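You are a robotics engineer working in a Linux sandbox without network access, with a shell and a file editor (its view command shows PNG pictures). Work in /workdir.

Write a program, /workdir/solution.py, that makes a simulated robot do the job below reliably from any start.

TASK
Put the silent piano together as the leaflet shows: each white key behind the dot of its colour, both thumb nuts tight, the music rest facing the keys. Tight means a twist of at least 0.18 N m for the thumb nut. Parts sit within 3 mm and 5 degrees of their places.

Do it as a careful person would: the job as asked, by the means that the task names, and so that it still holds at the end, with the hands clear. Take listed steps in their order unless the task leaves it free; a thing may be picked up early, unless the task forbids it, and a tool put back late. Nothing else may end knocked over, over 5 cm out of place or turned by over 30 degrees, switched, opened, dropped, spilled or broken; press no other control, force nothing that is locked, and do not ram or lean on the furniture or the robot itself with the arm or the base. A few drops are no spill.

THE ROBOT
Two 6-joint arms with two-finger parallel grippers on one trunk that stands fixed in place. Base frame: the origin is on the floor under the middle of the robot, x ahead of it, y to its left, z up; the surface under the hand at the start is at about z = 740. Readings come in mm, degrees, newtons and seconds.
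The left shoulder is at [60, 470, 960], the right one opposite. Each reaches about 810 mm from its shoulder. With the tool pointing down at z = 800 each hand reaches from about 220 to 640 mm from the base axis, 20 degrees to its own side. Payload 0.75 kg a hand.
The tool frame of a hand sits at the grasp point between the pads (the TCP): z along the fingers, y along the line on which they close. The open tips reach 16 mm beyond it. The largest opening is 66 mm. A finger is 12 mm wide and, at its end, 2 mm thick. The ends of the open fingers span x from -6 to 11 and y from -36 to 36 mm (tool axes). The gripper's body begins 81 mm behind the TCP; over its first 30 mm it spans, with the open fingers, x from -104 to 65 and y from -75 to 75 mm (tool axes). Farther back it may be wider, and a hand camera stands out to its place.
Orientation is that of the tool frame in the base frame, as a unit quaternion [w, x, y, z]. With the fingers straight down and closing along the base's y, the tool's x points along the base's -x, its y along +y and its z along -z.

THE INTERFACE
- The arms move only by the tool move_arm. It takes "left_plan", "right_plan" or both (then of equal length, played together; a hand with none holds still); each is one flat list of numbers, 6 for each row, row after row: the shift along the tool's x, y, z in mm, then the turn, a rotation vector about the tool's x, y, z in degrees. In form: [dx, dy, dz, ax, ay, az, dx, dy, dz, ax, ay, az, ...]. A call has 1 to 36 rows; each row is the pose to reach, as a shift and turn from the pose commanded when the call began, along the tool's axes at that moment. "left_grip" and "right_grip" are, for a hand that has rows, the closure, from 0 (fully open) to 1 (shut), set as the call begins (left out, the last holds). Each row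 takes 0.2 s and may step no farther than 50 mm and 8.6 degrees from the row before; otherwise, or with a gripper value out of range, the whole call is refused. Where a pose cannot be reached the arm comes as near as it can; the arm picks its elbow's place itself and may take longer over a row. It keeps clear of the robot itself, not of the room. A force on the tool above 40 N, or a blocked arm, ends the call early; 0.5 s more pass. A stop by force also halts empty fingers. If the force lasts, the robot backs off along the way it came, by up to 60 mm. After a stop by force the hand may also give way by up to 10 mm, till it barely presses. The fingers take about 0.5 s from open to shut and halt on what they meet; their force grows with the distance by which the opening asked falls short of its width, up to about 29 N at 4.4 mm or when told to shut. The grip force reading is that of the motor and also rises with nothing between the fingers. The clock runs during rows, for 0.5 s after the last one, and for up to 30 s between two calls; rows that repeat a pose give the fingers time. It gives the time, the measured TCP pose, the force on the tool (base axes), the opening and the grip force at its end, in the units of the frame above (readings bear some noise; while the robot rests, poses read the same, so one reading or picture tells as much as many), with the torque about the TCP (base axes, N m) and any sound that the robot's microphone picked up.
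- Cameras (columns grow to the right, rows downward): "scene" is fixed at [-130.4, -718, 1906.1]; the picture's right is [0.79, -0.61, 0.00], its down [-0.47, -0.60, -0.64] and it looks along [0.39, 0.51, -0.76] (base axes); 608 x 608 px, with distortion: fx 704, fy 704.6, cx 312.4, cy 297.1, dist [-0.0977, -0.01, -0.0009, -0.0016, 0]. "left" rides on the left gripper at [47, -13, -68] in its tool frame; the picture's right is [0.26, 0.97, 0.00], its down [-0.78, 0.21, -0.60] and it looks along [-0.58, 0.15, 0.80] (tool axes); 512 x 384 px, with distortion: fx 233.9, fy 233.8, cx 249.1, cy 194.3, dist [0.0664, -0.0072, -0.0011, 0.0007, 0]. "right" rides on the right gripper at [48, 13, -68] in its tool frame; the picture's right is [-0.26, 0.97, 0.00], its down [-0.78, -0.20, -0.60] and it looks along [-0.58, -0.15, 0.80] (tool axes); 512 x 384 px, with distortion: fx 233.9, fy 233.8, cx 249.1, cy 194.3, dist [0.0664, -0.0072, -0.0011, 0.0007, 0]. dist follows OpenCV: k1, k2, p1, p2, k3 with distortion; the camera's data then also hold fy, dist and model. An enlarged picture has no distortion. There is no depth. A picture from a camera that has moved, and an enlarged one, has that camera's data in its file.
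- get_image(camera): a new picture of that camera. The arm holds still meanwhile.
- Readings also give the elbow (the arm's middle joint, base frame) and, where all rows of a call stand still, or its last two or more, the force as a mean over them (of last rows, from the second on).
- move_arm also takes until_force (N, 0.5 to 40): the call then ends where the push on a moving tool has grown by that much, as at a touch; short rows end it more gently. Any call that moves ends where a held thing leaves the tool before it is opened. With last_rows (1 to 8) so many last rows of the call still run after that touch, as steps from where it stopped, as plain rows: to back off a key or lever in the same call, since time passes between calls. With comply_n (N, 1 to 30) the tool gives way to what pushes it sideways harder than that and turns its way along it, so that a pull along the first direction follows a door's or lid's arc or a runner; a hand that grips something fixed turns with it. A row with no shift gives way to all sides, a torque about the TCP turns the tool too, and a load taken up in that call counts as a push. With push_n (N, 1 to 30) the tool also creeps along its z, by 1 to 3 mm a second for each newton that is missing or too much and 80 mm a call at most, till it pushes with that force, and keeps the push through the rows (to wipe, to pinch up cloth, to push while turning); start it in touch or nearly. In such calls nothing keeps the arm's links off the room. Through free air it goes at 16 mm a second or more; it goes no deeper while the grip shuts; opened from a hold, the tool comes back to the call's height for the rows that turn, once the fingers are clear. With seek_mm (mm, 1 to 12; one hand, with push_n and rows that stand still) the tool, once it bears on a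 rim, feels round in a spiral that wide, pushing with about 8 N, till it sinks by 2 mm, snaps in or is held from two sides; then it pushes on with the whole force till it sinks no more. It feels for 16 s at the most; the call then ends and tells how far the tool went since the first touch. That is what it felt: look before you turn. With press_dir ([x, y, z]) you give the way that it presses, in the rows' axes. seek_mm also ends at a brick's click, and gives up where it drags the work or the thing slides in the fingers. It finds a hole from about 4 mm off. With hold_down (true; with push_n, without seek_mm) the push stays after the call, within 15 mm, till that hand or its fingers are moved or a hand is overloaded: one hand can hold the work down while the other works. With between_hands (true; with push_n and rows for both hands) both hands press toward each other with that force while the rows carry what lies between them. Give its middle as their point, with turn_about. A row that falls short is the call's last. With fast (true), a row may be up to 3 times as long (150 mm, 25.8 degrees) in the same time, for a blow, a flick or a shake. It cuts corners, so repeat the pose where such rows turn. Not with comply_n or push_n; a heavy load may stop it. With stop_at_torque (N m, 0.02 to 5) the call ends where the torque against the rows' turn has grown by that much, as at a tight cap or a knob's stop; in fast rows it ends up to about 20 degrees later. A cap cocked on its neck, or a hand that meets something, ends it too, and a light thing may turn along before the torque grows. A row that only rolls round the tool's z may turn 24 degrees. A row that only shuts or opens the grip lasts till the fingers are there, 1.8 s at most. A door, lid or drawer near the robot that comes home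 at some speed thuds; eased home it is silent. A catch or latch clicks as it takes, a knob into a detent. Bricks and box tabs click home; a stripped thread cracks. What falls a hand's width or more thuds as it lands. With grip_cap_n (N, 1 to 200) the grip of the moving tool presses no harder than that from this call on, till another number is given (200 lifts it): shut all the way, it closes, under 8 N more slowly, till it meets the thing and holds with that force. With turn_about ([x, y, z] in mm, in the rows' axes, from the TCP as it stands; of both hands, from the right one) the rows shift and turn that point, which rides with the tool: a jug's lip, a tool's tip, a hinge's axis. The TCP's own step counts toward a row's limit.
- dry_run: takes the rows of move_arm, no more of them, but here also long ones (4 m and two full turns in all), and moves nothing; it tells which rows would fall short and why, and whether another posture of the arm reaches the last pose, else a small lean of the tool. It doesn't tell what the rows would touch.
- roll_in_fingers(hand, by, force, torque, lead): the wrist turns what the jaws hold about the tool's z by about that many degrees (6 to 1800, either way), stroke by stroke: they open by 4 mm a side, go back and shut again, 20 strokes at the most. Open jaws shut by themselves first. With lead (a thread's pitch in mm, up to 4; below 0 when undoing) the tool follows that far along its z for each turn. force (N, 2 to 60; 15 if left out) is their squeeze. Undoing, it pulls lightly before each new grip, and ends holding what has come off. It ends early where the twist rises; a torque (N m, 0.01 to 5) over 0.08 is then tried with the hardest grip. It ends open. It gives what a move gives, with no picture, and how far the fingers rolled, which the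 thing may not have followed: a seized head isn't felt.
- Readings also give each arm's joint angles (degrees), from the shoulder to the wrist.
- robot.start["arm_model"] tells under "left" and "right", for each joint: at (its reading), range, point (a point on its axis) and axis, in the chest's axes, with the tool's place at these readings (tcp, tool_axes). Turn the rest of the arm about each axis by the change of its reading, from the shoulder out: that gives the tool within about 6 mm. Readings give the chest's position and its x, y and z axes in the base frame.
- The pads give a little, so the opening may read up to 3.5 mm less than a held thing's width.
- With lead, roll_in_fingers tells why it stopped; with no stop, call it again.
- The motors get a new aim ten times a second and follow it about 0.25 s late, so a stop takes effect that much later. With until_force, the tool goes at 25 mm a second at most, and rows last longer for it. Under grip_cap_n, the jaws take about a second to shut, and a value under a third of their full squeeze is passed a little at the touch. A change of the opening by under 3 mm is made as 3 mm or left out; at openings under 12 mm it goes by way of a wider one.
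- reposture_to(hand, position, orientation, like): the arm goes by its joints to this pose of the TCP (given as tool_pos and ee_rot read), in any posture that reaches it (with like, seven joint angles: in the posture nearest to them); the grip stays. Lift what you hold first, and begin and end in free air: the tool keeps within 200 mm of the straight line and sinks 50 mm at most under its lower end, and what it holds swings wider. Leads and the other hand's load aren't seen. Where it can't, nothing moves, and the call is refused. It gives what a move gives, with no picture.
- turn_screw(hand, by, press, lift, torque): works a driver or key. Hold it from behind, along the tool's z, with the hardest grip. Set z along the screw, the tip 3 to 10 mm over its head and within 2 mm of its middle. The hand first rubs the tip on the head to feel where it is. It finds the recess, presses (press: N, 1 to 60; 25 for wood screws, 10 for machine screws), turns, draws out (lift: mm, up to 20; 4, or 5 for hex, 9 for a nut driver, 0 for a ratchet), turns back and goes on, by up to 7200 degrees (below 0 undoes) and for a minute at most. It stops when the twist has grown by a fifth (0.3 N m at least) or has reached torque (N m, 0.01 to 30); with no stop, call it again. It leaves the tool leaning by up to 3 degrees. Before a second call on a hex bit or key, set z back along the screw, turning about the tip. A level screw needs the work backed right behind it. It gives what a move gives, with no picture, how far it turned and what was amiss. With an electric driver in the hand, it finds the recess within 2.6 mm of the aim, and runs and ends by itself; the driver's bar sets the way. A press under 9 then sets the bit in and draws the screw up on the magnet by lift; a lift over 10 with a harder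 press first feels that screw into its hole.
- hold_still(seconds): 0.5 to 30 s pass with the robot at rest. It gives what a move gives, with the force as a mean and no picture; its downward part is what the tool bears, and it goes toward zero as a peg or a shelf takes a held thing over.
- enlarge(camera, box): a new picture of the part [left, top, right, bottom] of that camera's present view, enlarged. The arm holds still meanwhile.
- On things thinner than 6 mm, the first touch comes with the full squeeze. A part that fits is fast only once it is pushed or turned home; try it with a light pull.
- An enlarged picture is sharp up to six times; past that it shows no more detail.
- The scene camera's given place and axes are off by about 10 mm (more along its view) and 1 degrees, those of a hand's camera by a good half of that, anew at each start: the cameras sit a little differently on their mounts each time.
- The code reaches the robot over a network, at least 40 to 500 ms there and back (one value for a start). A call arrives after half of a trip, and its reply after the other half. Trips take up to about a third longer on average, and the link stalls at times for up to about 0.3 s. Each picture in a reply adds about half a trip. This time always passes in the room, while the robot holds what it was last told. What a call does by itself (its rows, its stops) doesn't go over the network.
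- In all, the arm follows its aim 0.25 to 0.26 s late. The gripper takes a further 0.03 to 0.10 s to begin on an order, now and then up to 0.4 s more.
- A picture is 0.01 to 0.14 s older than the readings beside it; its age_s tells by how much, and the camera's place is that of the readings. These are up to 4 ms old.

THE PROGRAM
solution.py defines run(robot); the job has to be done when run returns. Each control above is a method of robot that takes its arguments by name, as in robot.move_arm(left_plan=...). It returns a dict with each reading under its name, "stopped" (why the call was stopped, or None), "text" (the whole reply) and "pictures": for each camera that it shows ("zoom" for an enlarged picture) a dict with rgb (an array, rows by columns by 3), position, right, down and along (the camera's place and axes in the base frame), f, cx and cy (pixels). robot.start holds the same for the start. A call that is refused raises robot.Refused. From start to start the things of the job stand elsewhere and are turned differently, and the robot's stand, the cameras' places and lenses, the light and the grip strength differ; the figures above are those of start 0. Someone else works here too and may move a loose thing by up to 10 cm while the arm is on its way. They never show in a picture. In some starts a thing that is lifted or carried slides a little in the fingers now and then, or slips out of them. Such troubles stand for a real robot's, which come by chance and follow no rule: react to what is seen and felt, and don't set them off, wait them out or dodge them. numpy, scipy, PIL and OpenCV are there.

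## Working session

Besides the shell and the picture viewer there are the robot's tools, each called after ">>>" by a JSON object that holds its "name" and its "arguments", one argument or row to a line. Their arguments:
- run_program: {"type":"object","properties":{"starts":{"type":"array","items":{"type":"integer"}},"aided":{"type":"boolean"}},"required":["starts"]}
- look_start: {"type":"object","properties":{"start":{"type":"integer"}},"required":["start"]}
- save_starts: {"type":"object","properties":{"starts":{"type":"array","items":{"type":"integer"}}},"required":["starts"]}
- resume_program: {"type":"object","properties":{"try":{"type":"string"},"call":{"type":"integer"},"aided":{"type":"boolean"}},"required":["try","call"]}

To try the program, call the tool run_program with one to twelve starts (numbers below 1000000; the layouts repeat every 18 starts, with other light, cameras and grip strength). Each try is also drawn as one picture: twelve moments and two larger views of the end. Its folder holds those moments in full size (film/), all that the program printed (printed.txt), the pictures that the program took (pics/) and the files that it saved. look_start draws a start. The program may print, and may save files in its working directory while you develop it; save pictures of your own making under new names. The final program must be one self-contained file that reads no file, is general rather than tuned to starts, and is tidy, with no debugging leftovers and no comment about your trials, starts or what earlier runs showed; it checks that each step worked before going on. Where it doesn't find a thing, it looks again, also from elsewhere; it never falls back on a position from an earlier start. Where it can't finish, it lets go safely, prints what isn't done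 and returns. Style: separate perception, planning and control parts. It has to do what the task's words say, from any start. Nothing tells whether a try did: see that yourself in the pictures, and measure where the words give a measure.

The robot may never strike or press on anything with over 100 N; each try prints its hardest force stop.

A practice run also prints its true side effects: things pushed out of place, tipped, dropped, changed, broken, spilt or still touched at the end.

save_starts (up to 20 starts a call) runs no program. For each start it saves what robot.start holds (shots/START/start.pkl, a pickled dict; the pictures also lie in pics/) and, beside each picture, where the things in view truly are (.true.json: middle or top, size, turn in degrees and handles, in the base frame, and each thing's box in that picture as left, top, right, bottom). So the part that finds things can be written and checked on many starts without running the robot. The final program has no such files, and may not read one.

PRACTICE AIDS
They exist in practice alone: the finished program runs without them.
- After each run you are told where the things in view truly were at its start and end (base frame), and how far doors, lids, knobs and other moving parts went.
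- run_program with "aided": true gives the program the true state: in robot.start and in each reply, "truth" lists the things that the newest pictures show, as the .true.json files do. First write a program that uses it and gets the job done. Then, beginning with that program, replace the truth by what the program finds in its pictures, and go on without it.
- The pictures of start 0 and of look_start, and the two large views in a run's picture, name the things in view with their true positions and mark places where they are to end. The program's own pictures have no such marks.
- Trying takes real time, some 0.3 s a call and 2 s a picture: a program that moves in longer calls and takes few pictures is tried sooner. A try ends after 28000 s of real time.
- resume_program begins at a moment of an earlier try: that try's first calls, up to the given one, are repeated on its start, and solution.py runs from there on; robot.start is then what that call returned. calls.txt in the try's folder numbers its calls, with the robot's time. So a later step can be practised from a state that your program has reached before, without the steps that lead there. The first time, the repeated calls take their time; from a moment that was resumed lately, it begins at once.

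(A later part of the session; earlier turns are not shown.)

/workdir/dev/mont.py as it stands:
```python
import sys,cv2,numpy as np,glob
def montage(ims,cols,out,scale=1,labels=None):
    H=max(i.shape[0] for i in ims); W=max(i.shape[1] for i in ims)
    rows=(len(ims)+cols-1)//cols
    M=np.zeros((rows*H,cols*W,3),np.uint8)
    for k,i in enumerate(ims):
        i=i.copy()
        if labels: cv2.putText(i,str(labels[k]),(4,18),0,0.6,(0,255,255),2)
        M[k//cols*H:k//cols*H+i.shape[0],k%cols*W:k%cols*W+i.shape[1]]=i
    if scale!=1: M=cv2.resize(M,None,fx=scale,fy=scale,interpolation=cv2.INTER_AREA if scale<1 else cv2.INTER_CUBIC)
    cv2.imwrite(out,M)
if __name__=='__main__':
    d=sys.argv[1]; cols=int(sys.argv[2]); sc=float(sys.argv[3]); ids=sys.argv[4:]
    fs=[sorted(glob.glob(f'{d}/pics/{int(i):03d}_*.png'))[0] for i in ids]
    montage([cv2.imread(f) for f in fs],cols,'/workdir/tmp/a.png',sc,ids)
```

```bash
cd /workdir && cat src/i_job.py
```

```text
# ======================================================================
# Control: turning a thumb nut
# ======================================================================

class Screwing:
    """Turns a nut down its stud, stroke by stroke. The hand swings about the stud, so it may lean to reach it."""

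    TWIST = 0.28
    PITCH, THREAD_START = 1.0, 6.5
    CLEAR = NUT_SIZE + 10
    HOP = 7.0

    def __init__(self, scene, arm, nut, seat):
        self.scene, self.arm, self.nut, self.seat = scene, arm, nut, seat
        self.hold = turn("z", yaw_of(arm.tool() @ inverse(nut.grasp.hold))) @ nut.grasp.hold
        self.home = apply(scene.bed.pose @ seat.pose, (0, 0, 0))
        low, high = stroke_range(arm.chain, Relief(scene), pose(self.home), self.hold)
        self.stroke = np.clip((high - low) // 30 * 30, 30, 300)
        self.end = min(low + (high - low - self.stroke) / 2, max(low, -LEAST_STROKE))
        self.height, self.correction, self.pull = self.THREAD_START, np.zeros(3), np.zeros(3)

    def grip_point(self):
        return (self.arm.tool() @ inverse(self.hold))[:3, 3]

    def angle(self):
        return self.end - 30 + (yaw_of(self.arm.tool() @ inverse(self.hold)) - self.end + 30) % 360

    def tool_at(self, point, angle):
        return pose(point) @ turn("z", angle) @ self.hold

    def swing(self, centre, by, move, fast, **options):
        """Swing the hand about the upright through `centre`; it shifts by `move` early on."""
        start = pose(-centre) @ self.arm.goal()
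        fractions = np.linspace(0, 1, int(abs(by) / (24 if fast else 8)) + 2)[1:]
        self.arm.sweep([pose(centre + move * min(3 * f, 1)) @ turn("z", f * by) @ start for f in fractions], fast=fast, **options)

    def twist(self, centre, by, move, fast=False):
        """Turn the nut clockwise; tells whether the twist grew to the set amount."""
        try:
            self.swing(centre, by, move + UP * self.PITCH * by / 360, fast, stop_at_torque=self.TWIST)
        except Stopped as stop:
            return "torque" in str(stop)
        return False

    def check_on_stud(self):
        """Make sure, before letting go, that the held nut has the stud in its bore."""
        picture = self.arm.picture()
        self.scene.measure_hold(picture, self.nut)
        self.scene.follow_bed(picture)
        offset = self.seat.offsets(self.scene.bed.pose, self.nut.pose)[0]
        if np.hypot(*offset[:2]) > 1.5 or offset[2] > self.seat.depth + 0.3:
            raise Trouble("the thumb nut didn't go on its stud")

    def start(self):
        """Set the held nut, which hovers over the stud, on the thread and give it a first stroke."""
        arm, nut = self.arm, self.nut
        height = self.seat.offsets(self.scene.bed.pose, arm.tool() @ nut.in_hand)[0, 2]
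        arm.rise(self.THREAD_START - 2.5 - height, 2.0)
        self.check_on_stud()
        centre = (arm.goal() @ nut.in_hand)[:3, 3]
        self.twist(centre, self.end, np.zeros(3))
        try:
            self.check_on_stud()
        except Trouble:
            self.swing(centre, -self.angle(), np.zeros(3), fast=False)
            raise
        nut.holder, nut.stud = None, self.seat

    def sight(self):
        height = self.scene.height_on_stud(self.arm.picture(), self.nut, self.height)
        if height is None:
            raise Trouble("the thumb nut doesn't show on its stud")
        self.height = max((self.height + height) / 2, 0.0)

    def nut_point(self):
        return apply(self.scene.bed.pose @ self.seat.pose, self.height * UP)

    def hover(self):
        """The posture from which the work can be taken up again."""
        return self.arm.chain.joints(self.tool_at(self.nut_point() + HOVER * UP, self.end + self.stroke))

    def regrip(self):
        """Swing back with open fingers and take the nut anew, learning how far the arm lands off."""
        arm, start = self.arm, self.end + self.stroke
        arm.grip(self.CLEAR)
        if start - self.angle() > 5:
            self.swing(self.grip_point(), start - self.angle(), self.HOP * UP, fast=self.nut.grasp.tilt == 0)
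        for allowed in (2.0, 2.5, 3.5):
            point = self.nut_point()
            arm.ease(self.tool_at(point + self.correction, start), self.HOP)
            self.correction = np.clip(self.correction - 0.5 * (self.grip_point() - point), -4, 4)
            self.sight()
            if np.abs(self.grip_point() - self.nut_point()).max() < allowed:
                return arm.grip(0.0)
        raise Trouble("the fingers didn't get around the thumb nut")

    def tighten(self):
        """Go on until the nut is down and has stopped the hand, by its twist, three strokes running."""
        arm, bed, stops = self.arm, self.scene.bed, 0
        for _ in range(int(3600 / self.stroke) + 8):
            self.regrip()
            if abs(arm.opening - NUT_SIZE + 1) > 2.5:
                raise Trouble("the fingers didn't close on the thumb nut")
            before, angle = self.grip_point(), self.angle()
            far_to_go = self.nut.grasp.tilt == 0 and self.height > 1.5 + self.PITCH * self.stroke / 360
            centre = (arm.goal() @ inverse(self.hold))[:3, 3]
            stops = stops + 1 if self.twist(centre, -self.stroke, self.pull, far_to_go) else 0
            dragged, lead = self.grip_point() - before, self.PITCH * (angle - self.angle()) / 360
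            if not stops:
                homeward = np.clip((self.home - self.nut_point()) * (0.2, 0.2, 0), -1, 1)
                self.pull = np.clip(self.pull + 0.5 * (homeward - lead * UP - dragged), -4, 4)
                bed.pose = shift(*dragged[:2] / 2) @ bed.pose
            self.height = max(self.height - lead, 0.0)
            if stops >= 3 and self.height < 1.5:
                return
        raise Trouble("the thumb nut doesn't get tight")


# ======================================================================
# Control: handling the parts
# ======================================================================

class Job(Rig):
    """Fits the parts one after the other, checking each move by sight."""

    CAPTURE = {"white": 1.1, "black": 1.0, "rail": 1.2, "nut": 0.8, "rest": 1.1}
    SEATED = 2.5

    def __init__(self, robot):
        super().__init__(robot)
        self.screwing = None

    def fetch(self, pick):
        """Take a part from the table and see how it lies in the fingers."""
        scene, part, grasp, arm = self.scene, pick.part, pick.grasp, self.arms[pick.hand]
        planned = part.pose
        part.failures[pick.hand, grasp] += 1
        self.travel(arm, arm.chain.joints(raised(planned @ grasp.hold, HOVER)), grasp.opening)
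        scene.confirm(arm.picture(), part)
        if gap(planned, part.pose)[0] > 6:
            raise Trouble(f"the {part.name} has moved")
        tool = part.pose @ grasp.hold
        arm.ease(tool, 25.0)
        if gap(arm.tool(), tool)[0] > 2.2:
            arm.ease(pose(np.clip(0.6 * (tool - arm.tool())[:3, 3], -2, 2)) @ tool, 14.0)
        if gap(arm.tool(), tool)[0] > 4.0:
            raise Trouble(f"the fingers didn't get down beside the {part.name}")
        arm.grip(0.0)
        if not -4.5 < arm.opening - grasp.width < 2.5:
            arm.grip(grasp.opening)
            raise Trouble(f"the fingers didn't close on the {part.name}")
        lift = 16.0 if part.flat() else HOVER
        part.holder, part.grasp, part.last_pose, part.misses = arm.hand, grasp, part.pose, 0
        part.in_hand = inverse(arm.tool()) @ part.pose
        part.in_hand[1, 3] -= (part.in_hand @ grasp.hold)[1, 3]
        part.failures[pick.hand, grasp] -= 1
        arm.rise(lift)
        scene.measure_hold(arm.picture(), part)

    def let_go(self, arm, part):
        part.pose, part.holder = arm.tool() @ part.in_hand, None
        arm.grip(part.grasp.release)
        arm.rise(HOVER)

    def set_down(self, part, spot):
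        arm = self.arms[part.holder]
        part.failures[arm.hand, part.grasp] += part.misses
        part.relays += 1
        self.travel(arm, arm.chain.joints(raised(spot, 14.0) @ inverse(part.in_hand)))
        arm.slide(raised(spot, -1.0) @ inverse(part.in_hand), 4.0)
        self.let_go(arm, part)
        part.pose = level(part.pose)
        self.scene.confirm(arm.picture(), part)

    def sight_on_bed(self, arm, part):
        picture = arm.picture()
        self.scene.measure_hold(picture, part)
        self.scene.follow_bed(picture)

    def align(self, arm, part, seat):
        """Bring a part's holes just above their pins."""
        bed, tolerance, correction = self.scene.bed, self.CAPTURE[part.kind], np.zeros(3)

        def miss():
            offsets = seat.offsets(bed.pose, arm.tool() @ part.in_hand)
            return max(np.linalg.norm(offsets[:, :2], axis=1).max(), np.abs(offsets[:, 2] - seat.depth - 4).max() / 3)

        for attempt in range(3):
            for again in range(4):
                tool = raised(seat.nearest(bed.pose, arm.tool() @ part.in_hand), seat.depth + 4) @ inverse(part.in_hand)
                arm.ease(pose(correction) @ tool, 20.0 if part.kind == "black" else 12.0)
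                if miss() < tolerance * (1 + 0.1 * again):
                    break
                correction += 0.25 * np.clip((tool - arm.tool())[:3, 3], -2, 2)
            self.sight_on_bed(arm, part)
            if miss() < tolerance * (1.3 + 0.3 * attempt):
                return
        raise Trouble(f"the {part.name} doesn't come over its pins")

    def insert(self, part, delivery):
        """Lower the held part over its pins and leave it there."""
        scene, seat, arm = self.scene, delivery.seat, self.arms[part.holder]
        part.misses += 1
        self.travel(arm, arm.chain.joints(raised(delivery.pose, seat.depth + 18) @ inverse(part.in_hand)))
        self.sight_on_bed(arm, part)
        self.align(arm, part, seat)
        if part.kind == "nut":
            self.screwing = Screwing(scene, arm, part, seat)
            self.screwing.start()
            return self.finish_nut()
        arm.rise(delivery.lift - seat.depth - 4, 3.5)
        scene.measure_hold(arm.picture(), part)
        offsets = seat.offsets(scene.bed.pose, part.pose)
        if offsets[:, 2].max() > seat.depth - 4 or np.abs(offsets[:, :2]).max() > 5.0:
            raise Trouble(f"the {part.name} didn't go over its pins")
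        self.let_go(arm, part)
        self.settle(arm, part, seat)

    def height_in_seat(self, arm, part, seat):
        """How high a part stands on its pins, seen from where the hand is or else from farther off."""
        height = self.scene.above_seat(arm.picture(), part, seat)
        for picture in self.views_of(part.shape, part.pose, 2) if height is None else ():
            height = self.scene.above_seat(picture, part, seat)
            if height is not None:
                break
        if height is None or height > seat.depth - 3:
            raise Trouble(f"the {part.name} isn't on its pins")
        return height

    def settle(self, arm, part, seat):
        """See that a part has sunk to its seat, and press it home with shut fingers if it hasn't."""
        for presses in range(3):
            height = self.height_in_seat(arm, part, seat)
            if height < self.SEATED + presses:
                return self.scene.join(part, seat)
            tips = apply(part.grasp.hold @ PAD, (0, 0, 0))
            to_top = 1e3 * (1 - cast([(part.shape, np.eye(4))], tips + 1e3 * UP, -1e3 * UP[None])[0][0])
            tool = raised(seat.nearest(self.scene.bed.pose, part.pose) @ part.grasp.hold, to_top)
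            self.travel(arm, arm.chain.joints(raised(tool, height + 18)))
            arm.grip(0.0)
            arm.ease(tool, height + 8)
            arm.rise(25.0, **arm.closure(part.grasp.opening))
        raise Trouble(f"the {part.name} doesn't sink to its seat")

    def finish_nut(self):
        arm, nut = self.screwing.arm, self.screwing.nut
        self.screwing.tighten()
        arm.grip(Screwing.CLEAR)
        arm.rise(HOVER)
        self.scene.join(nut, nut.stud)

    def resume_nut(self):
        """Go back to a nut that was left on its stud, if it is still there."""
        scene, screwing, nut = self.scene, self.screwing, self.screwing.nut
        self.travel(screwing.arm, screwing.hover(), Screwing.CLEAR)
        if scene.height_on_stud(screwing.arm.picture(), nut, screwing.height) is None:
            nut.stud = None
            nut.lose()
            raise Trouble("the thumb nut has come off its stud")
        self.finish_nut()

    def step(self, parts):
        """One move toward seating one of the parts."""
        scene = self.scene
        if scene.held() is None:
            if scene.bed.pose is None or all(part.pose is None for part in parts):
                self.search()
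            if scene.bed.pose is None or all(part.pose is None for part in parts):
                raise Trouble(f"the {(scene.bed if scene.bed.pose is None else parts[0]).name} is not to be seen")
            if any(part.stud for part in parts):
                return self.resume_nut()
            pick = Planner(scene).next_pick([part for part in parts if part.pose is not None])
            self.fetch(pick)
            if pick.spot is not None:
                return self.set_down(pick.part, pick.spot)
        part = scene.held()
        delivery = Delivery(level(part.last_pose), None, 0.0) if scene.bed.pose is None else Planner(scene).delivery(part)
        if delivery.seat is None:
            self.set_down(part, delivery.pose)
        else:
            self.insert(part, delivery)

    def recover(self):
        """Get clear of the work after a setback, and look for what it has made go missing."""
        scene, part = self.scene, self.scene.held()
        if part is not None:
            arm = self.arms[part.holder]
            arm.grip(0.0)
            if abs(arm.opening - part.grasp.width + 1) > 3.5:
                part.pose = arm.tool() @ part.in_hand
                part.lose()
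        elif self.screwing and self.screwing.nut.stud:
            self.screwing.arm.grip(Screwing.CLEAR)
        for arm in self.arms.values():
            if arm.tool()[2, 3] < TABLE_Z + 170:
                arm.rise(30.0)
        if scene.held() is None:
            self.search(most=6)

    def unseated(self, kind):
        return [part for part in self.scene.parts if part.kind == kind and part.seat is None]

    def fit_all(self, kind):
        """Seat all parts of a kind, retrying after setbacks."""
        setbacks = 0
        for _ in range(12 + 6 * len(self.unseated(kind))):
            try:
                self.step(self.unseated(kind))
                setbacks = 0
            except Trouble:
                setbacks += 1
                if setbacks > 8:
                    raise
                with suppress(Trouble):
                    self.recover()
            if not self.unseated(kind):
                return
        raise Trouble(f"the {self.unseated(kind)[0].name} doesn't get to its place")

    def withdraw(self):
        """Put down whatever is still held and take the hands clear."""
        with suppress(Trouble):
            self.recover()
        part = self.scene.held()
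        if part is not None:
            with suppress(Trouble):
                self.set_down(part, level(part.last_pose))
        for arm in sorted(self.arms.values(), key=lambda arm: abs(arm.tool()[1, 3])):
            with suppress(Trouble):
                self.park(arm)


def run(robot):
    job = Job(robot)
    try:
        job.survey()
        for kind in STEPS:
            job.fit_all(kind)
    except (Trouble, robot.Refused) as trouble:
        left = Counter(part.name for kind in STEPS for part in job.unseated(kind))
        print(f"Stopped: {trouble}. Not fitted: {', '.join(f'{count} x {name}' for name, count in left.items())}.")
    else:
        print("The piano is put together.")
    job.withdraw()
```

```bash
cd /workdir && cat dev/trace.py dev/e9.py dev/lib.py; ls runs; du -sh runs; df -h /workdir | tail -1
```

```text
# ---------------------------------------------------------------- development only
import pickle, time, traceback, os
np.set_printoptions(precision=2, suppress=True, linewidth=200)
LOG = {'calls': [], 'pics': [], 'notes': []}
NOTES = open('notes.txt', 'w')
def note(*a): print('[%d %.0f]' % (len(LOG['calls']), LOG.get('clock', 0)), *a, file=NOTES, flush=True)
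class Spy:
    def __init__(s, r): s.r = r; s.start = r.start; s.Refused = r.Refused
    def __getattr__(s, n):
        def f(**kw):
            rep = getattr(s.r, n)(**kw)
            LOG['calls'].append((n, kw, {k: v for k, v in rep.items() if k != 'pictures'})); LOG['clock'] = rep.get('clock', LOG.get('clock', 0))
            if n == 'enlarge': LOG['pics'].append(dict(rep['pictures']['zoom'], hand=kw['camera'], call=len(LOG['calls']), truth=rep.get('truth')))
            elif n != 'get_image':
                lines = [t for t in rep['text'].split('\n') if not t.startswith(('left_', 'right_', 'chest', 'clock')) and 'joints allow' not in t and t.strip()]
                if rep.get('stopped') or 'reach' in rep['text'] or n not in ('move_arm', 'reposture_to') or 'sound' in rep['text'] or 'heard' in rep['text']: note(n, rep.get('stopped'), lines)
            return rep
        return f
_picture = Arm.picture
def picture(self, *a, **k):
    p = _picture(self, *a, **k); p.number = len(LOG['pics']) - 1
    LOG['pics'][-1].update(q=p.q, opening=p.opening, gain=COLOURS[TABLE] / np.median(self.table_colours or [COLOURS[TABLE]], axis=0), parts=snapshot(JOB[0])); return p
Arm.picture = picture
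JOB = []
def snapshot(job):
    sc = job.scene
    return [(p.name, p.pose, p.holder, p.in_hand, None if p.seat is None else sc.seats.index(p.seat), None if p.grasp is None else p.grasps.index(p.grasp)) for p in sc.parts]
def state(job):
    return dict(chains={h: (a.chain.shoulder, a.chain.mount, a.chain.errors.copy()) for h, a in job.arms.items()},
                parts=snapshot(job), learned={h: a.learned.copy() for h, a in job.arms.items()},
                colours={h: list(a.table_colours) for h, a in job.arms.items()}, table=None if job.scene.table is None else (job.scene.table.inland, job.scene.table.heights))
def traced(cls, name, before=None, after=None):
    f = getattr(cls, name)
    def g(self, *a, **k):
        b = before(self, *a, **k) if before else None
        try: r = f(self, *a, **k)
        except Trouble as e:
            if not getattr(e, 'noted', 0): e.noted = 1; note('TROUBLE in', name, e)
            raise
        if after: after(self, b, r, *a, **k)
        return r
    setattr(cls, name, g)
def gdesc(part, g):
    tip = (g.hold @ PAD)[:3, 3]; return '%.0f,%.0f/%d yaw%.0f' % (tip[0], tip[1], g.tilt, yaw_of(g.hold))
traced(Job, 'fetch', lambda s, pk: note('FETCH', pk.part.name, pk.hand, gdesc(pk.part, pk.grasp), 'cost %.1f' % pk.cost, 'at', pk.part.pose[:2, 3], '' if pk.spot is None else 'relay to %s' % pk.spot[:2, 3]))
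traced(Job, 'insert', lambda s, p, d: note('INSERT', p.name, d.seat.pose[:3, 3], 'lift %.1f' % d.lift, 'q', s.arms[p.holder].chain.joints(d.pose @ inverse(p.in_hand)).round()))
traced(Job, 'set_down', lambda s, p, T: note('SET DOWN', p.name, T[:2, 3]))
traced(Job, 'step')
traced(Rig, 'look_from', None, lambda s, b, r, arm, q: note('look', arm.hand, 'pic', r.number, 'doubt %.2f' % s.scene.calibration.doubt(arm.hand), 'missing', [p.name[:5] for p in s.scene.missing()] if len(s.scene.missing()) < 6 else len(s.scene.missing())))
traced(Arm, 'ease', None, lambda s, b, r, T, *a: note('  ease', to_vector(pose(-T[:3, 3]) @ s.tool() @ pose(rotation=T[:3, :3].T)), 'dq', s.q - s.chain.joints(T), s.direction.astype(int)))
traced(Arm, 'grip', None, lambda s, b, r, o, **k: note('  grip', o, '->', s.opening))
FITS = []
traced(Scene, 'refit', None, lambda s, b, r, *a: FITS.append('-' if r is None else 'n%d s%.2f d%.2f' % (r.count, r.share, r.doubt())))
def fits(): t = ' '.join(FITS); FITS.clear(); return t
traced(Scene, 'confirm', lambda s, pic, p: p.pose, lambda s, b, r, pic, p: note('  confirm', p.name, 'pic', pic.number, to_vector(inverse(b) @ p.pose), fits()))
traced(Scene, 'measure_hold', lambda s, pic, p: p.in_hand, lambda s, b, r, pic, p: note('  hold pic', pic.number, to_vector(inverse(b) @ p.in_hand), fits()))
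traced(Scene, 'above_seat', None, lambda s, b, r, pic, p, seat: note('  above_seat pic', pic.number, r, seat.offsets(s.bed.pose, p.pose).ravel(), fits()))
def _off(s, b, r, arm, p):
    seat = min(s.scene.open_seats(p), key=lambda seat: np.abs(seat.offsets(s.scene.bed.pose, p.pose)[:, :2]).max()); note('  offsets', seat.offsets(s.scene.bed.pose, p.pose).ravel())
traced(Job, 'sight_on_bed', None, _off)
def run(robot):
    t0, c0 = time.time(), time.process_time(); spy = Spy(robot); job = Job(spy); job.robot = spy; JOB.append(job)
    try: main(job)
    except Exception: print(traceback.format_exc()[-700:]); note(traceback.format_exc())
    finally:
        LOG['state'] = state(job); LOG['start'] = dict(robot.start); pickle.dump(LOG, open('log.pkl', 'wb'))
        print('real %.0f cpu %.0f pics %d' % (time.time() - t0, time.process_time() - c0, len(LOG['pics'])))
def restore(job, S):
    sc = job.scene
    for h, a in job.arms.items():
        a.chain.shoulder, a.chain.mount, a.chain.errors = S['chains'][h][0], S['chains'][h][1], S['chains'][h][2].copy(); a.table_colours = list(S['colours'][h]); a.learned = S['learned'][h].copy()
    for p, (n, T, holder, in_hand, seat, grasp) in zip(sc.parts, S['parts']):
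        p.pose, p.last_pose, p.holder, p.in_hand, p.grasp = T, T, holder, in_hand, None if grasp is None else p.grasps[grasp]
        if seat is not None: sc.join(p, sc.seats[seat])
    t = sc.table = TableMap.__new__(TableMap); t.inland, t.heights = S['table']
def surveyed(job):
    key = '/workdir/cache/%s.pkl' % '_'.join('%.1f' % v for v in job.robot.start['pictures']['scene']['position'])
    if os.path.exists(key):
        restore(job, pickle.load(open(key, 'rb')))
        for a in job.arms.values(): a.grip(66.0); job.lenses[a.hand] = a.picture()
    else:
        job.survey(); LOG['surveyed'] = (key, state(job))
def zoom(arm,P,size):
    C=arm.chain.camera(arm.q); X=apply(inverse(C),P); u=X[:2]/X[2]*234+[249,194]; w=np.clip(size/X[2]*234/2,45,250)
    u=np.clip(u,[w,w*.75],[512-w,384-w*.75]); return arm.picture([u[0]-w,u[1]-w*.75,u[0]+w,u[1]+w*.75])
traced(Scene, 'follow_bed', lambda s, pic: s.bed.pose, lambda s, b, r, pic: note('  bed pic', pic.number, to_vector(inverse(b) @ s.bed.pose), fits()))
traced(Scene, 'height_on_stud', None, lambda s, b, r, pic, nut, h: note('  on_stud pic', pic.number, r, 'thought %.1f' % h, nut.stud.offsets(s.bed.pose, nut.pose).ravel(), fits()))
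traced(Screwing, 'start', lambda s: note('SCREW start stroke', s.stroke, 'end', s.end, 'tilt', s.nut.grasp.tilt))
traced(Screwing, 'check_on_stud', None, lambda s, b, r: note('  on stud', s.seat.offsets(s.scene.bed.pose, s.nut.pose).ravel()))
traced(Screwing, 'twist', lambda s, *a, **k: (s.grip_point(), s.angle()), lambda s, b, r, c, by, move, *a, **k: note('  twist', by, 'stop', r, 'turned %.0f' % (s.angle() - b[1]), 'from', b[0] - s.nut_point(), 'dragged', s.grip_point() - b[0], 'pull', move, 'h %.1f' % s.height))
traced(Screwing, 'regrip'); traced(Screwing, 'tighten')
traced(Job, 'recover', lambda s: note('RECOVER'))
traced(Scene, 'join', lambda s, p, seat: note('SEATED', p.name))
def main(job):
    job.survey(); LOG['surveyed'] = state(job); note('SURVEYED', [(p.name[:3], None if p.pose is None else p.pose[:2, 3].round().tolist()) for p in job.scene.parts]); out = ['survey %.0f' % LOG['clock']]
    for kind in STEPS:
        try: job.fit_all(kind); out.append('%s %.0f' % (kind, LOG['clock']))
        except (Trouble, job.robot.Refused) as e:
            out.append('%s FAILED (%d left) %s %.0f' % (kind, len(job.unseated(kind)), e, LOG['clock'])); note(out[-1])
            if kind in ('rail',) or job.scene.held(): break
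    print('; '.join(out)); job.withdraw()
import os; os.environ["OMP_NUM_THREADS"]=os.environ["OPENBLAS_NUM_THREADS"]="1"
import sys,json,glob,pickle,time; sys.path.insert(0,'/workdir/dev')
for f in sorted(glob.glob('/workdir/src/*.py')): exec(compile(open(f).read(),f,'exec'))
from mont import montage
np.set_printoptions(precision=2,suppress=True,linewidth=200)
def camT(p): return pose(p['position'],orthonormal(np.array([p['right'],p['down'],p['along']]).T))
def read(r,h):
    q=r[h+'_ee_rot']; return pose(r[h+'_tool_pos'],Rotation.from_quat([q[1],q[2],q[3],q[0]]).as_matrix())
def overlay(pic,bodies,sc=1,reach=1.5):
    im=cv2.resize(np.clip(pic.rgb,0,255).astype(np.uint8)[...,::-1],None,fx=sc,fy=sc,interpolation=cv2.INTER_CUBIC)
    for k,(shape,T) in enumerate(bodies):
        e=Edges(pic,shape,T,bodies[:k]+bodies[k+1:])
        if not len(e.ids): continue
        e.search(T,reach*max(1,pic.f/400)); uv=pic.pixels_of(apply(T,e.points)); m=np.full(len(uv),9.); m[e.found]=np.abs(e.misses(T)[0])
        for q,mm,f in zip(uv,m,e.found): cv2.circle(im,tuple(np.round((q+.5)*sc-.5).astype(int).tolist()),1,(0,255,0) if mm<.7 else (0,255,255) if f else (0,0,255),-1)
    return im
class Pics:
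    def __init__(s,run): s.run=run; s.n=len(glob.glob(run+'/p/*.pkl'))
    def __len__(s): return s.n
    def __getitem__(s,n): return pickle.load(open('%s/p/%d.pkl'%(s.run,n),'rb'))
def load(run):
    L=pickle.load(open(run+'/log.pkl','rb')); ch={}
    if not isinstance(L['pics'],list): L['pics']=Pics(run)
    for h,(s,m,e) in L['state']['chains'].items(): ch[h]=Chain(s,m); ch[h].errors=e.copy()
    def pic(n,margin=4):
        d=L['pics'][n]; p=Picture(d,d['hand'],d['q'],d['opening'],d['gain']); p.place(ch[d['hand']],margin); p.number=n; return p
    return L,ch,pic
def tri(obs):
    A=np.zeros((3,3)); b=np.zeros(3); R=[]
    for p,uv in obs:
        d=unit(p.rays(np.array(uv,float))); M=np.eye(3)-np.outer(d,d); A+=M; b+=M@p.pose[:3,3]; R.append((M,p.pose[:3,3]))
    X=np.linalg.solve(A,b); return X,max(np.linalg.norm(M@(X-o)) for M,o in R)
def ortho(p,T,z,xr,yr,res=0.2):
    xs,ys=np.arange(*xr,res),np.arange(*yr,res)[::-1]; P=np.stack([*np.meshgrid(xs,ys),np.full((len(ys),len(xs)),z)],-1)
    uv=p.pixels_of(apply(T,P)).astype(np.float32); return cv2.remap(np.clip(p.rgb,0,255).astype(np.uint8)[...,::-1],uv[...,0],uv[...,1],cv2.INTER_CUBIC)
def wire(p,bodies,sc=1,im=None):
    im=cv2.resize(np.clip(p.rgb,0,255).astype(np.uint8)[...,::-1],None,fx=sc,fy=sc,interpolation=cv2.INTER_CUBIC) if im is None else im
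    for shape,T in bodies:
        for q in p.pixels_of(apply(T,shape.points)):
            if np.abs(q).max()<3000: cv2.circle(im,tuple(np.round((q+.5)*sc-.5).astype(int).tolist()),0,(0,255,0),-1)
    return im
_SC=[]; _BED={}
def scene_at(L,ch,n,fresh=False):
    if not _SC or fresh: _SC[:]=[Scene(ch)]
    sc=_SC[0]; sc.chains=ch; rows=L['pics'][n]['parts'] if n is not None else L['state']['parts']
    for p,(nm,T,holder,in_hand,seat,grasp) in zip(sc.parts,rows):
        p.pose,p.last_pose,p.holder,p.in_hand,p.grasp=T,T,holder,in_hand,None if grasp is None or grasp>=len(p.grasps) else p.grasps[grasp]
        p.seat=None if seat is None else sc.seats[seat]
    key=tuple(r[4] for r in rows)
    if key not in _BED: sc.join(sc.bed,None); _BED[key]=(sc.bed.shape,sc.bed.template)
    sc.bed.shape,sc.bed.template=_BED[key]
    if L['state']['table'] is not None: t=sc.table=TableMap.__new__(TableMap); t.inland,t.heights=L['state']['table']
    return sc
002_start1
003_start0
004_start3
005_start3
006_start3
007_start0
007_start7
008_start0
008_start3
008_start6
008_start7
009_start0
009_start3
010_start0
010_start3
010_start7
010_start9
011_start0
011_start3
011_start9
012_start0
012_start3
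012_start7
012_start9
013_start0
013_start3
013_start7
013_start9
014_start0
014_start1
014_start10
014_start11
014_start2
014_start3
014_start4
014_start5
014_start6
014_start7
014_start8
014_start9
3.2G	runs
/dev/vda        252G  5.2G   76G   7% /
```

```bash
cd /workdir && grep -h "^real" runs/01[0-4]*/printed.txt | head -40; for r in runs/01[0-4]*; do echo $r $(grep -h "^real" $r/printed.txt) $(tail -1 $r/notes.txt | cut -c1-16); done; grep -n "left the\|leaves\|slip\|thud" runs/014*/notes.txt | cut -c1-260
```

```text
real 1195 cpu 55 pics 39
real 849 cpu 44 pics 33
real 1247 cpu 36 pics 36
real 1194 cpu 43 pics 43
real 887 cpu 15 pics 29
real 145 cpu 3 pics 6
real 1392 cpu 75 pics 41
real 559 cpu 12 pics 30
real 297 cpu 6 pics 7
real 303 cpu 4 pics 16
real 668 cpu 6 pics 20
real 489 cpu 15 pics 28
real 194 cpu 9 pics 13
real 1252 cpu 8 pics 31
real 2175 cpu 13 pics 53
real 11771 cpu 910 pics 533
real 5247 cpu 166 pics 207
real 14647 cpu 1058 pics 586
real 7279 cpu 138 pics 230
real 11166 cpu 883 pics 487
real 8688 cpu 180 pics 248
real 7223 cpu 183 pics 245
runs/010_start0 real 1195 cpu 55 pics 39
runs/010_start3 real 849 cpu 44 pics 33 [90 222] TROUBLE
runs/010_start7 real 1247 cpu 36 pics 36 [116 315] TROUBL
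runs/010_start9 real 1194 cpu 43 pics 43 [121 297] abov
runs/011_start0 real 887 cpu 15 pics 29 [93 172] TROUBLE
runs/011_start3 real 145 cpu 3 pics 6 [26 43] TROUBLE
runs/011_start9 real 1392 cpu 75 pics 41 [116 340] TROUBL
runs/012_start0 real 559 cpu 12 pics 30 [92 168] TROUBLE
runs/012_start3 real 297 cpu 6 pics 7 [38 100] TROUBLE
runs/012_start7 real 303 cpu 4 pics 16 [54 93] TROUBLE
runs/012_start9 real 668 cpu 6 pics 20 [88 166] TROUBLE
runs/013_start0 real 489 cpu 15 pics 28 [90 162] TROUBLE
runs/013_start3 real 194 cpu 9 pics 13 [47 72] TROUBLE
runs/013_start7 real 1252 cpu 8 pics 31
runs/013_start9 real 2175 cpu 13 pics 53 [315 692] TROUBL
runs/014_start0 [498 1178] RECOV
runs/014_start1 real 11771 cpu 910 pics 533 [1362 3799] look
runs/014_start10 [333 602] RECOVE
runs/014_start11 real 5247 cpu 166 pics 207 [658 1471] RECOV
runs/014_start2 real 14647 cpu 1058 pics 586 [1509 4870] RECO
runs/014_start3 [278 691] look r
runs/014_start4 real 7279 cpu 138 pics 230 [822 1423] RECOV
runs/014_start5 real 11166 cpu 883 pics 487 [1210 3634] look
runs/014_start6 [67 181] look le
runs/014_start7 real 8688 cpu 180 pics 248 [857 2076] RECOV
runs/014_start8 [147 332] RECOVE
runs/014_start9 real 7223 cpu 183 pics 245 [801 1814] con
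runs/014_start0/notes.txt:257:[246 518] move_arm stopped in row 10 (right hand): the held thing left the tool; the commanded pose is now the measured one ['stopped in row 10 (right hand): the held thing left the tool; the commanded pose is now the measured one
runs/014_start0/notes.txt:258:[246 518] TROUBLE in insert the right arm was stopped in row 10 (right hand): the held thing left the tool; the commanded pose is now the measured one
runs/014_start0/notes.txt:352:[339 730] move_arm stopped in row 3 (right hand): the held thing left the tool; the commanded pose is now the measured one ['stopped in row 3 (right hand): the held thing left the tool; the commanded pose is now the measured one']
runs/014_start0/notes.txt:353:[339 730] TROUBLE in fetch the right arm was stopped in row 3 (right hand): the held thing left the tool; the commanded pose is now the measured one
runs/014_start11/notes.txt:133:[157 355] move_arm stopped in row 6 (right hand): the held thing left the tool; the commanded pose is now the measured one ['stopped in row 6 (right hand): the held thing left the tool; the commanded pose is now the measured one'
runs/014_start11/notes.txt:134:[157 355] TROUBLE in insert the right arm was stopped in row 6 (right hand): the held thing left the tool; the commanded pose is now the measured one
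runs/014_start11/notes.txt:186:[216 472] move_arm stopped in row 6 (left hand): the held thing left the tool; the commanded pose is now the measured one ['stopped in row 6 (left hand): the held thing left the tool; the commanded pose is now the measured one']
runs/014_start11/notes.txt:187:[216 472] TROUBLE in insert the left arm was stopped in row 6 (left hand): the held thing left the tool; the commanded pose is now the measured one
runs/014_start2/notes.txt:269:[279 729] move_arm stopped in row 20 (right hand): the held thing left the tool; the commanded pose is now the measured one ['stopped in row 20 (right hand): the held thing left the tool; the commanded pose is now the measured one
runs/014_start2/notes.txt:270:[279 729] TROUBLE in set_down the right arm was stopped in row 20 (right hand): the held thing left the tool; the commanded pose is now the measured one
runs/014_start3/notes.txt:236:[260 604] move_arm stopped in row 6 (right hand): the held thing left the tool; the commanded pose is now the measured one ['stopped in row 6 (right hand): the held thing left the tool; the commanded pose is now the measured one']
runs/014_start3/notes.txt:237:[260 604] TROUBLE in insert the right arm was stopped in row 6 (right hand): the held thing left the tool; the commanded pose is now the measured one
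runs/014_start4/notes.txt:168:[187 348] move_arm stopped in row 6 (left hand): the held thing left the tool; the commanded pose is now the measured one ['stopped in row 6 (left hand): the held thing left the tool; the commanded pose is now the measured one']
runs/014_start4/notes.txt:169:[187 348] TROUBLE in set_down the left arm was stopped in row 6 (left hand): the held thing left the tool; the commanded pose is now the measured one
runs/014_start9/notes.txt:62:[95 267] move_arm stopped in row 5 (right hand): the held thing left the tool; the commanded pose is now the measured one ['stopped in row 5 (right hand): the held thing left the tool; the commanded pose is now the measured one']
runs/014_start9/notes.txt:63:[95 267] TROUBLE in insert the right arm was stopped in row 5 (right hand): the held thing left the tool; the commanded pose is now the measured one
runs/014_start9/notes.txt:466:[491 1115] move_arm stopped in row 5 (right hand): the held thing left the tool; the commanded pose is now the measured one ['stopped in row 5 (right hand): the held thing left the tool; the commanded pose is now the measured one'
runs/014_start9/notes.txt:467:[491 1115] TROUBLE in insert the right arm was stopped in row 5 (right hand): the held thing left the tool; the commanded pose is now the measured one
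runs/014_start9/notes.txt:706:[735 1680] move_arm stopped in row 3 (right hand): the held thing left the tool; the commanded pose is now the measured one ['stopped in row 3 (right hand): the held thing left the tool; the commanded pose is now the measured one'
runs/014_start9/notes.txt:707:[735 1680] TROUBLE in fetch the right arm was stopped in row 3 (right hand): the held thing left the tool; the commanded pose is now the measured one
```

```bash
cd /workdir && cat tmp/v4.py tmp/v9.py tmp/m1.py tmp/ed.py; ls cache; ls runs/014_start4; sed -n 1,60p runs/014_start4/notes.txt | cut -c1-200
```

```text
exec(open('/workdir/dev/lib.py').read())
ims=[]; Z=1.0
for a in sys.argv[1:]:
    run,n=a.split(':'); n=int(n); L,ch,pic=load('runs/'+run); sc=scene_at(L,ch,n); p=pic(n); P=sc.held()
    if P: sc.measure_hold(p,P)
    im=overlay(p,sc.bodies(),Z); cs,_=cv2.findContours(cv2.resize(p.blind.astype(np.uint8),None,fx=Z,fy=Z),cv2.RETR_LIST,cv2.CHAIN_APPROX_SIMPLE); cv2.drawContours(im,cs,-1,(255,0,255),1); cv2.putText(im,a,(5,18),0,0.55,(0,255,255),1); ims.append(im)
while len(ims)%3: ims.append(ims[0]*0)
cv2.imwrite('tmp/v.png',np.vstack([np.hstack(ims[i:i+3]) for i in range(0,len(ims),3)])); print('ok')
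exec(open('/workdir/dev/lib.py').read())
ims=[]
for a in sys.argv[1:]:
    run,n,x,y=a.split(':'); n,x,y=int(n),int(x),int(y); L,ch,pic=load('runs/'+run); sc=scene_at(L,ch,n); p=pic(n); P=sc.held()
    if P: sc.measure_hold(p,P)
    f=Fit(p,sc.bed.shape,level(sc.bed.pose),sc.AT_REST,sc.bodies(sc.bed),None,(8.,4.,2.,1.5)); print(a,f.count,round(f.share,2),to_vector(inverse(sc.bed.pose)@f.pose),'camera in bed',apply(inverse(f.pose),p.pose[:3,3])); sc.bed.pose=f.pose
    p.rgb=255*(np.clip(p.rgb,0,255)/255)**0.7; im=overlay(p,sc.bodies(),3); ims.append(im[3*y:3*y+480,3*x:3*x+760])
cv2.imwrite('tmp/v.png',np.vstack([np.hstack(ims[i:i+2]) for i in range(0,len(ims),2)])); print('ok')
import pickle,sys,cv2,os,numpy as np
ims=[]
for a in sys.argv[1:]:
    run,ns=a.split(':')
    for n in ns.split(','):
        im=cv2.resize(np.ascontiguousarray(pickle.load(open('runs/%s/p/%s.pkl'%(run,n),'rb'))['rgb'][...,::-1]),(480,360),interpolation=cv2.INTER_AREA); cv2.putText(im,'%s:%s'%(run,n),(5,18),0,0.55,(0,255,255),1); ims.append(im)
while len(ims)%3: ims.append(ims[0]*0)
cv2.imwrite('tmp/v.png',np.vstack([np.hstack(ims[i:i+3]) for i in range(0,len(ims),3)])); print('ok')
def sub(f,a,b,n=1):
    s=open(f).read(); assert s.count(a)>=1,(f,a); open(f,'w').write(s.replace(a,b) if n==0 else s.replace(a,b,n))
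def span(f,a,b,new):
    s=open(f).read(); i=s.index(a); j=len(s) if b is None else s.index(b,i+1); open(f,'w').write(s[:i]+new+s[j:])
-127.2_573.8_1977.4.pkl
-130.4_-718.0_1906.1.pkl
-197.6_-737.3_1871.2.pkl
214.1_1159.8_1824.9.pkl
calls.txt
film
film.png
log.pkl
notes.txt
p
pics
printed.txt
solution.py
[2 2]   grip 66.0 -> 65.9
[5 4]   grip 66.0 -> 65.9
[10 16] look left pic 2 doubt 4.87 missing 13
[12 22] look left pic 3 doubt 3.18 missing 13
[15 31] look left pic 4 doubt 1.29 missing 9
[17 34] look left pic 5 doubt 1.05 missing 9
[19 39] look left pic 6 doubt 0.80 missing 8
[22 48] look left pic 7 doubt 0.61 missing 8
[24 52] look left pic 8 doubt 0.53 missing 8
[27 61] look right pic 9 doubt 3.93 missing 8
[30 70] look right pic 10 doubt 2.50 missing 8
[32 76] look right pic 11 doubt 1.40 missing 8
[34 80] look right pic 12 doubt 0.96 missing 6
[37 89] look right pic 13 doubt 0.69 missing 6
[39 93] look right pic 14 doubt 0.56 missing ['red k', 'purpl', 'black', 'music']
[42 100] look left pic 15 doubt 0.47 missing ['red k', 'black', 'music']
[44 104] look left pic 16 doubt 0.45 missing ['black', 'music']
[47 111] look right pic 17 doubt 0.43 missing ['black', 'music']
[49 115] look right pic 18 doubt 0.43 missing ['black']
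[52 125] look right pic 19 doubt 0.41 missing []
[52 125] SURVEYED [('key', [508.0, -147.0]), ('red', [534.0, 268.0]), ('ora', [525.0, 19.0]), ('yel', [520.0, 134.0]), ('gre', [501.0, -357.0]), ('tea', [573.0, 334.0]), ('blu', [526.0, -316.0]), ('pu
[52 125] FETCH blue key right 0,38/22 yaw90 cost 0.1 at [ 526.03 -315.61] 
[54 130]   confirm blue key pic 20 [ 0.21 -0.03  0.08 -0.01 -0.   -0.03] n206 s0.99 d0.13
[55 133]   ease [-1.41 -1.65 -1.65 -0.03  0.22 -0.05] dq [-0.15  0.02  0.32  0.09 -0.14 -0.14] [ 1  1  1 -1 -1  1]
[56 135]   ease [ 1.55  0.54  1.65  0.06 -0.32 -0.08] dq [ 0.03 -0.07 -0.17 -0.24 -0.03  0.31] [ 1  1 -1 -1 -1  1]
[57 136]   grip 0.0 -> 11.4
[59 137]   hold pic 21 [ 0.46  0.01 -0.5   0.44 -0.01  0.47] n144 s0.99 d0.13
[59 137] INSERT blue key [36.93 20.   23.5 ] lift 0.0 q [  34.   46.   74.  -17.   42. -142.]
[61 141]   hold pic 22 [ 0.01  0.03  0.19 -0.36 -0.01  0.05] n123 s0.90 d0.12
[61 141]   bed pic 22 [ 0.11 -0.18  0.24 -0.02 -0.07 -0.02] n156 s0.68 d0.34
[61 141]   offsets [ 0.58 -2.52 32.77  0.03 -2.53 31.69]
[62 143]   ease [ 0.92 -0.34 -0.07 -0.23 -0.13 -0.  ] dq [ 0.01  0.14 -0.22 -0.33  0.13  0.15] [ 1  1  1 -1 -1  1]
[63 143]   hold pic 23 [-0.03  0.02 -0.07  0.02 -0.01 -0.01] n126 s0.92 d0.12
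[63 143]   bed pic 23 [-0.34 -0.52  0.25  0.26  0.1   0.05] n212 s0.84 d0.35
[63 143]   offsets [ 0.8   1.65 21.51  0.87  1.65 21.36]
[64 145]   ease [-1.44 -0.98 -2.24 -0.06  0.29 -0.23] dq [-0.01  0.05  0.3   0.04 -0.04  0.22] [ 1  1  1 -1 -1  1]
[65 147]   ease [ 1.34 -0.35 -0.04  0.1  -0.18 -0.31] dq [-0.07  0.11 -0.16 -0.19 -0.09  0.39] [ 1  1  1 -1 -1  1]
[66 149]   ease [ 0.63 -0.35  0.24 -0.01  0.08  0.19] dq [-0.11  0.05 -0.16  0.23  0.1  -0.47] [ 1  1  1 -1 -1  1]
[67 149]   hold pic 24 [-0.01 -0.    0.07 -0.14  0.   -0.01] n126 s0.92 d0.11
[67 149]   bed pic 24 [ 0.16  0.34  0.07 -0.02 -0.01  0.04] n201 s0.80 d0.35
[67 149]   offsets [ 0.08  0.24 22.66 -0.11  0.24 22.39]
[69 151]   hold pic 25 [ 0.04 -0.08  0.18 -0.05  0.    0.02] n106 s0.93 d0.20
[70 152]   grip 19.7 -> 19.4
[72 154]   bed pic 26 [ 0.07  0.22 -0.28 -0.22 -0.05 -0.12] n233 s0.85 d0.30
[72 154]   above_seat pic 26 0.0665790431073674 [-0.04 -0.18  0.07 -0.06 -0.18  0.01] n165 s0.98 d0.17 n165 s0.98 d0.17 n165 s0.98 d0.17
[72 154] SEATED blue key
[72 154] FETCH green key right 0,38/22 yaw90 cost 0.5 at [ 500.69 -357.37] 
[74 158]   confirm green key pic 27 [ 0.18 -0.24  0.01 -0.02 -0.01 -0.05] n228 s0.98 d0.12
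[75 161]   ease [-1.62  0.18  0.16 -0.15  0.15 -0.06] dq [ 0.14 -0.16  0.24 -0.42  0.16  0.54] [ 1  1  1 -1 -1  1]
[76 166]   grip 0.0 -> 11.4
[78 168]   hold pic 28 [0.26 1.22 0.04 0.56 0.01 0.21] n136 s1.00 d0.14
[78 168] INSERT green key [-16.79  20.    23.5 ] lift 0.0 q [  39.   51.   64.  -18.   48. -137.]
[80 172]   hold pic 29 [ 0.02  0.06  0.13 -0.16 -0.    0.05] n118 s0.87 d0.14 n117 s0.87 d0.31 n116 s0.87 d0.31 n117 s0.87 d0.31 - n104 s0.73 d0.38 n117 s0.87 d0.31 n102 s0.59 d0.58 n106 s0.74 d0.38
[80 172]   bed pic 29 [-0.29 -0.06  0.04 -0.03  0.02 -0.01] n182 s0.85 d0.28
[80 172]   offsets [-1.88 -1.22 36.54 -2.2  -1.23 36.47]
[81 174]   ease [-0.31  0.63 -0.17 -0.08  0.1   0.17] dq [ 0.05  0.1  -0.19  0.1   0.18 -0.22] [ 1  1  1 -1 -1  1]
[82 174]   hold pic 30 [ 0.02 -0.    0.06 -0.13 -0.    0.05] n115 s0.91 d0.14
[82 174]   bed pic 30 [ 0.23 -0.12 -0.05 -0.01 -0.05  0.06] n163 s0.83 d0.36
[82 174]   offsets [-0.68 -0.19 22.01 -0.9  -0.19 21.72]
[84 176]   hold pic 31 [-0.05 -0.2   0.47 -0.57 -0.01 -0.04] n119 s0.92 d0.14
```

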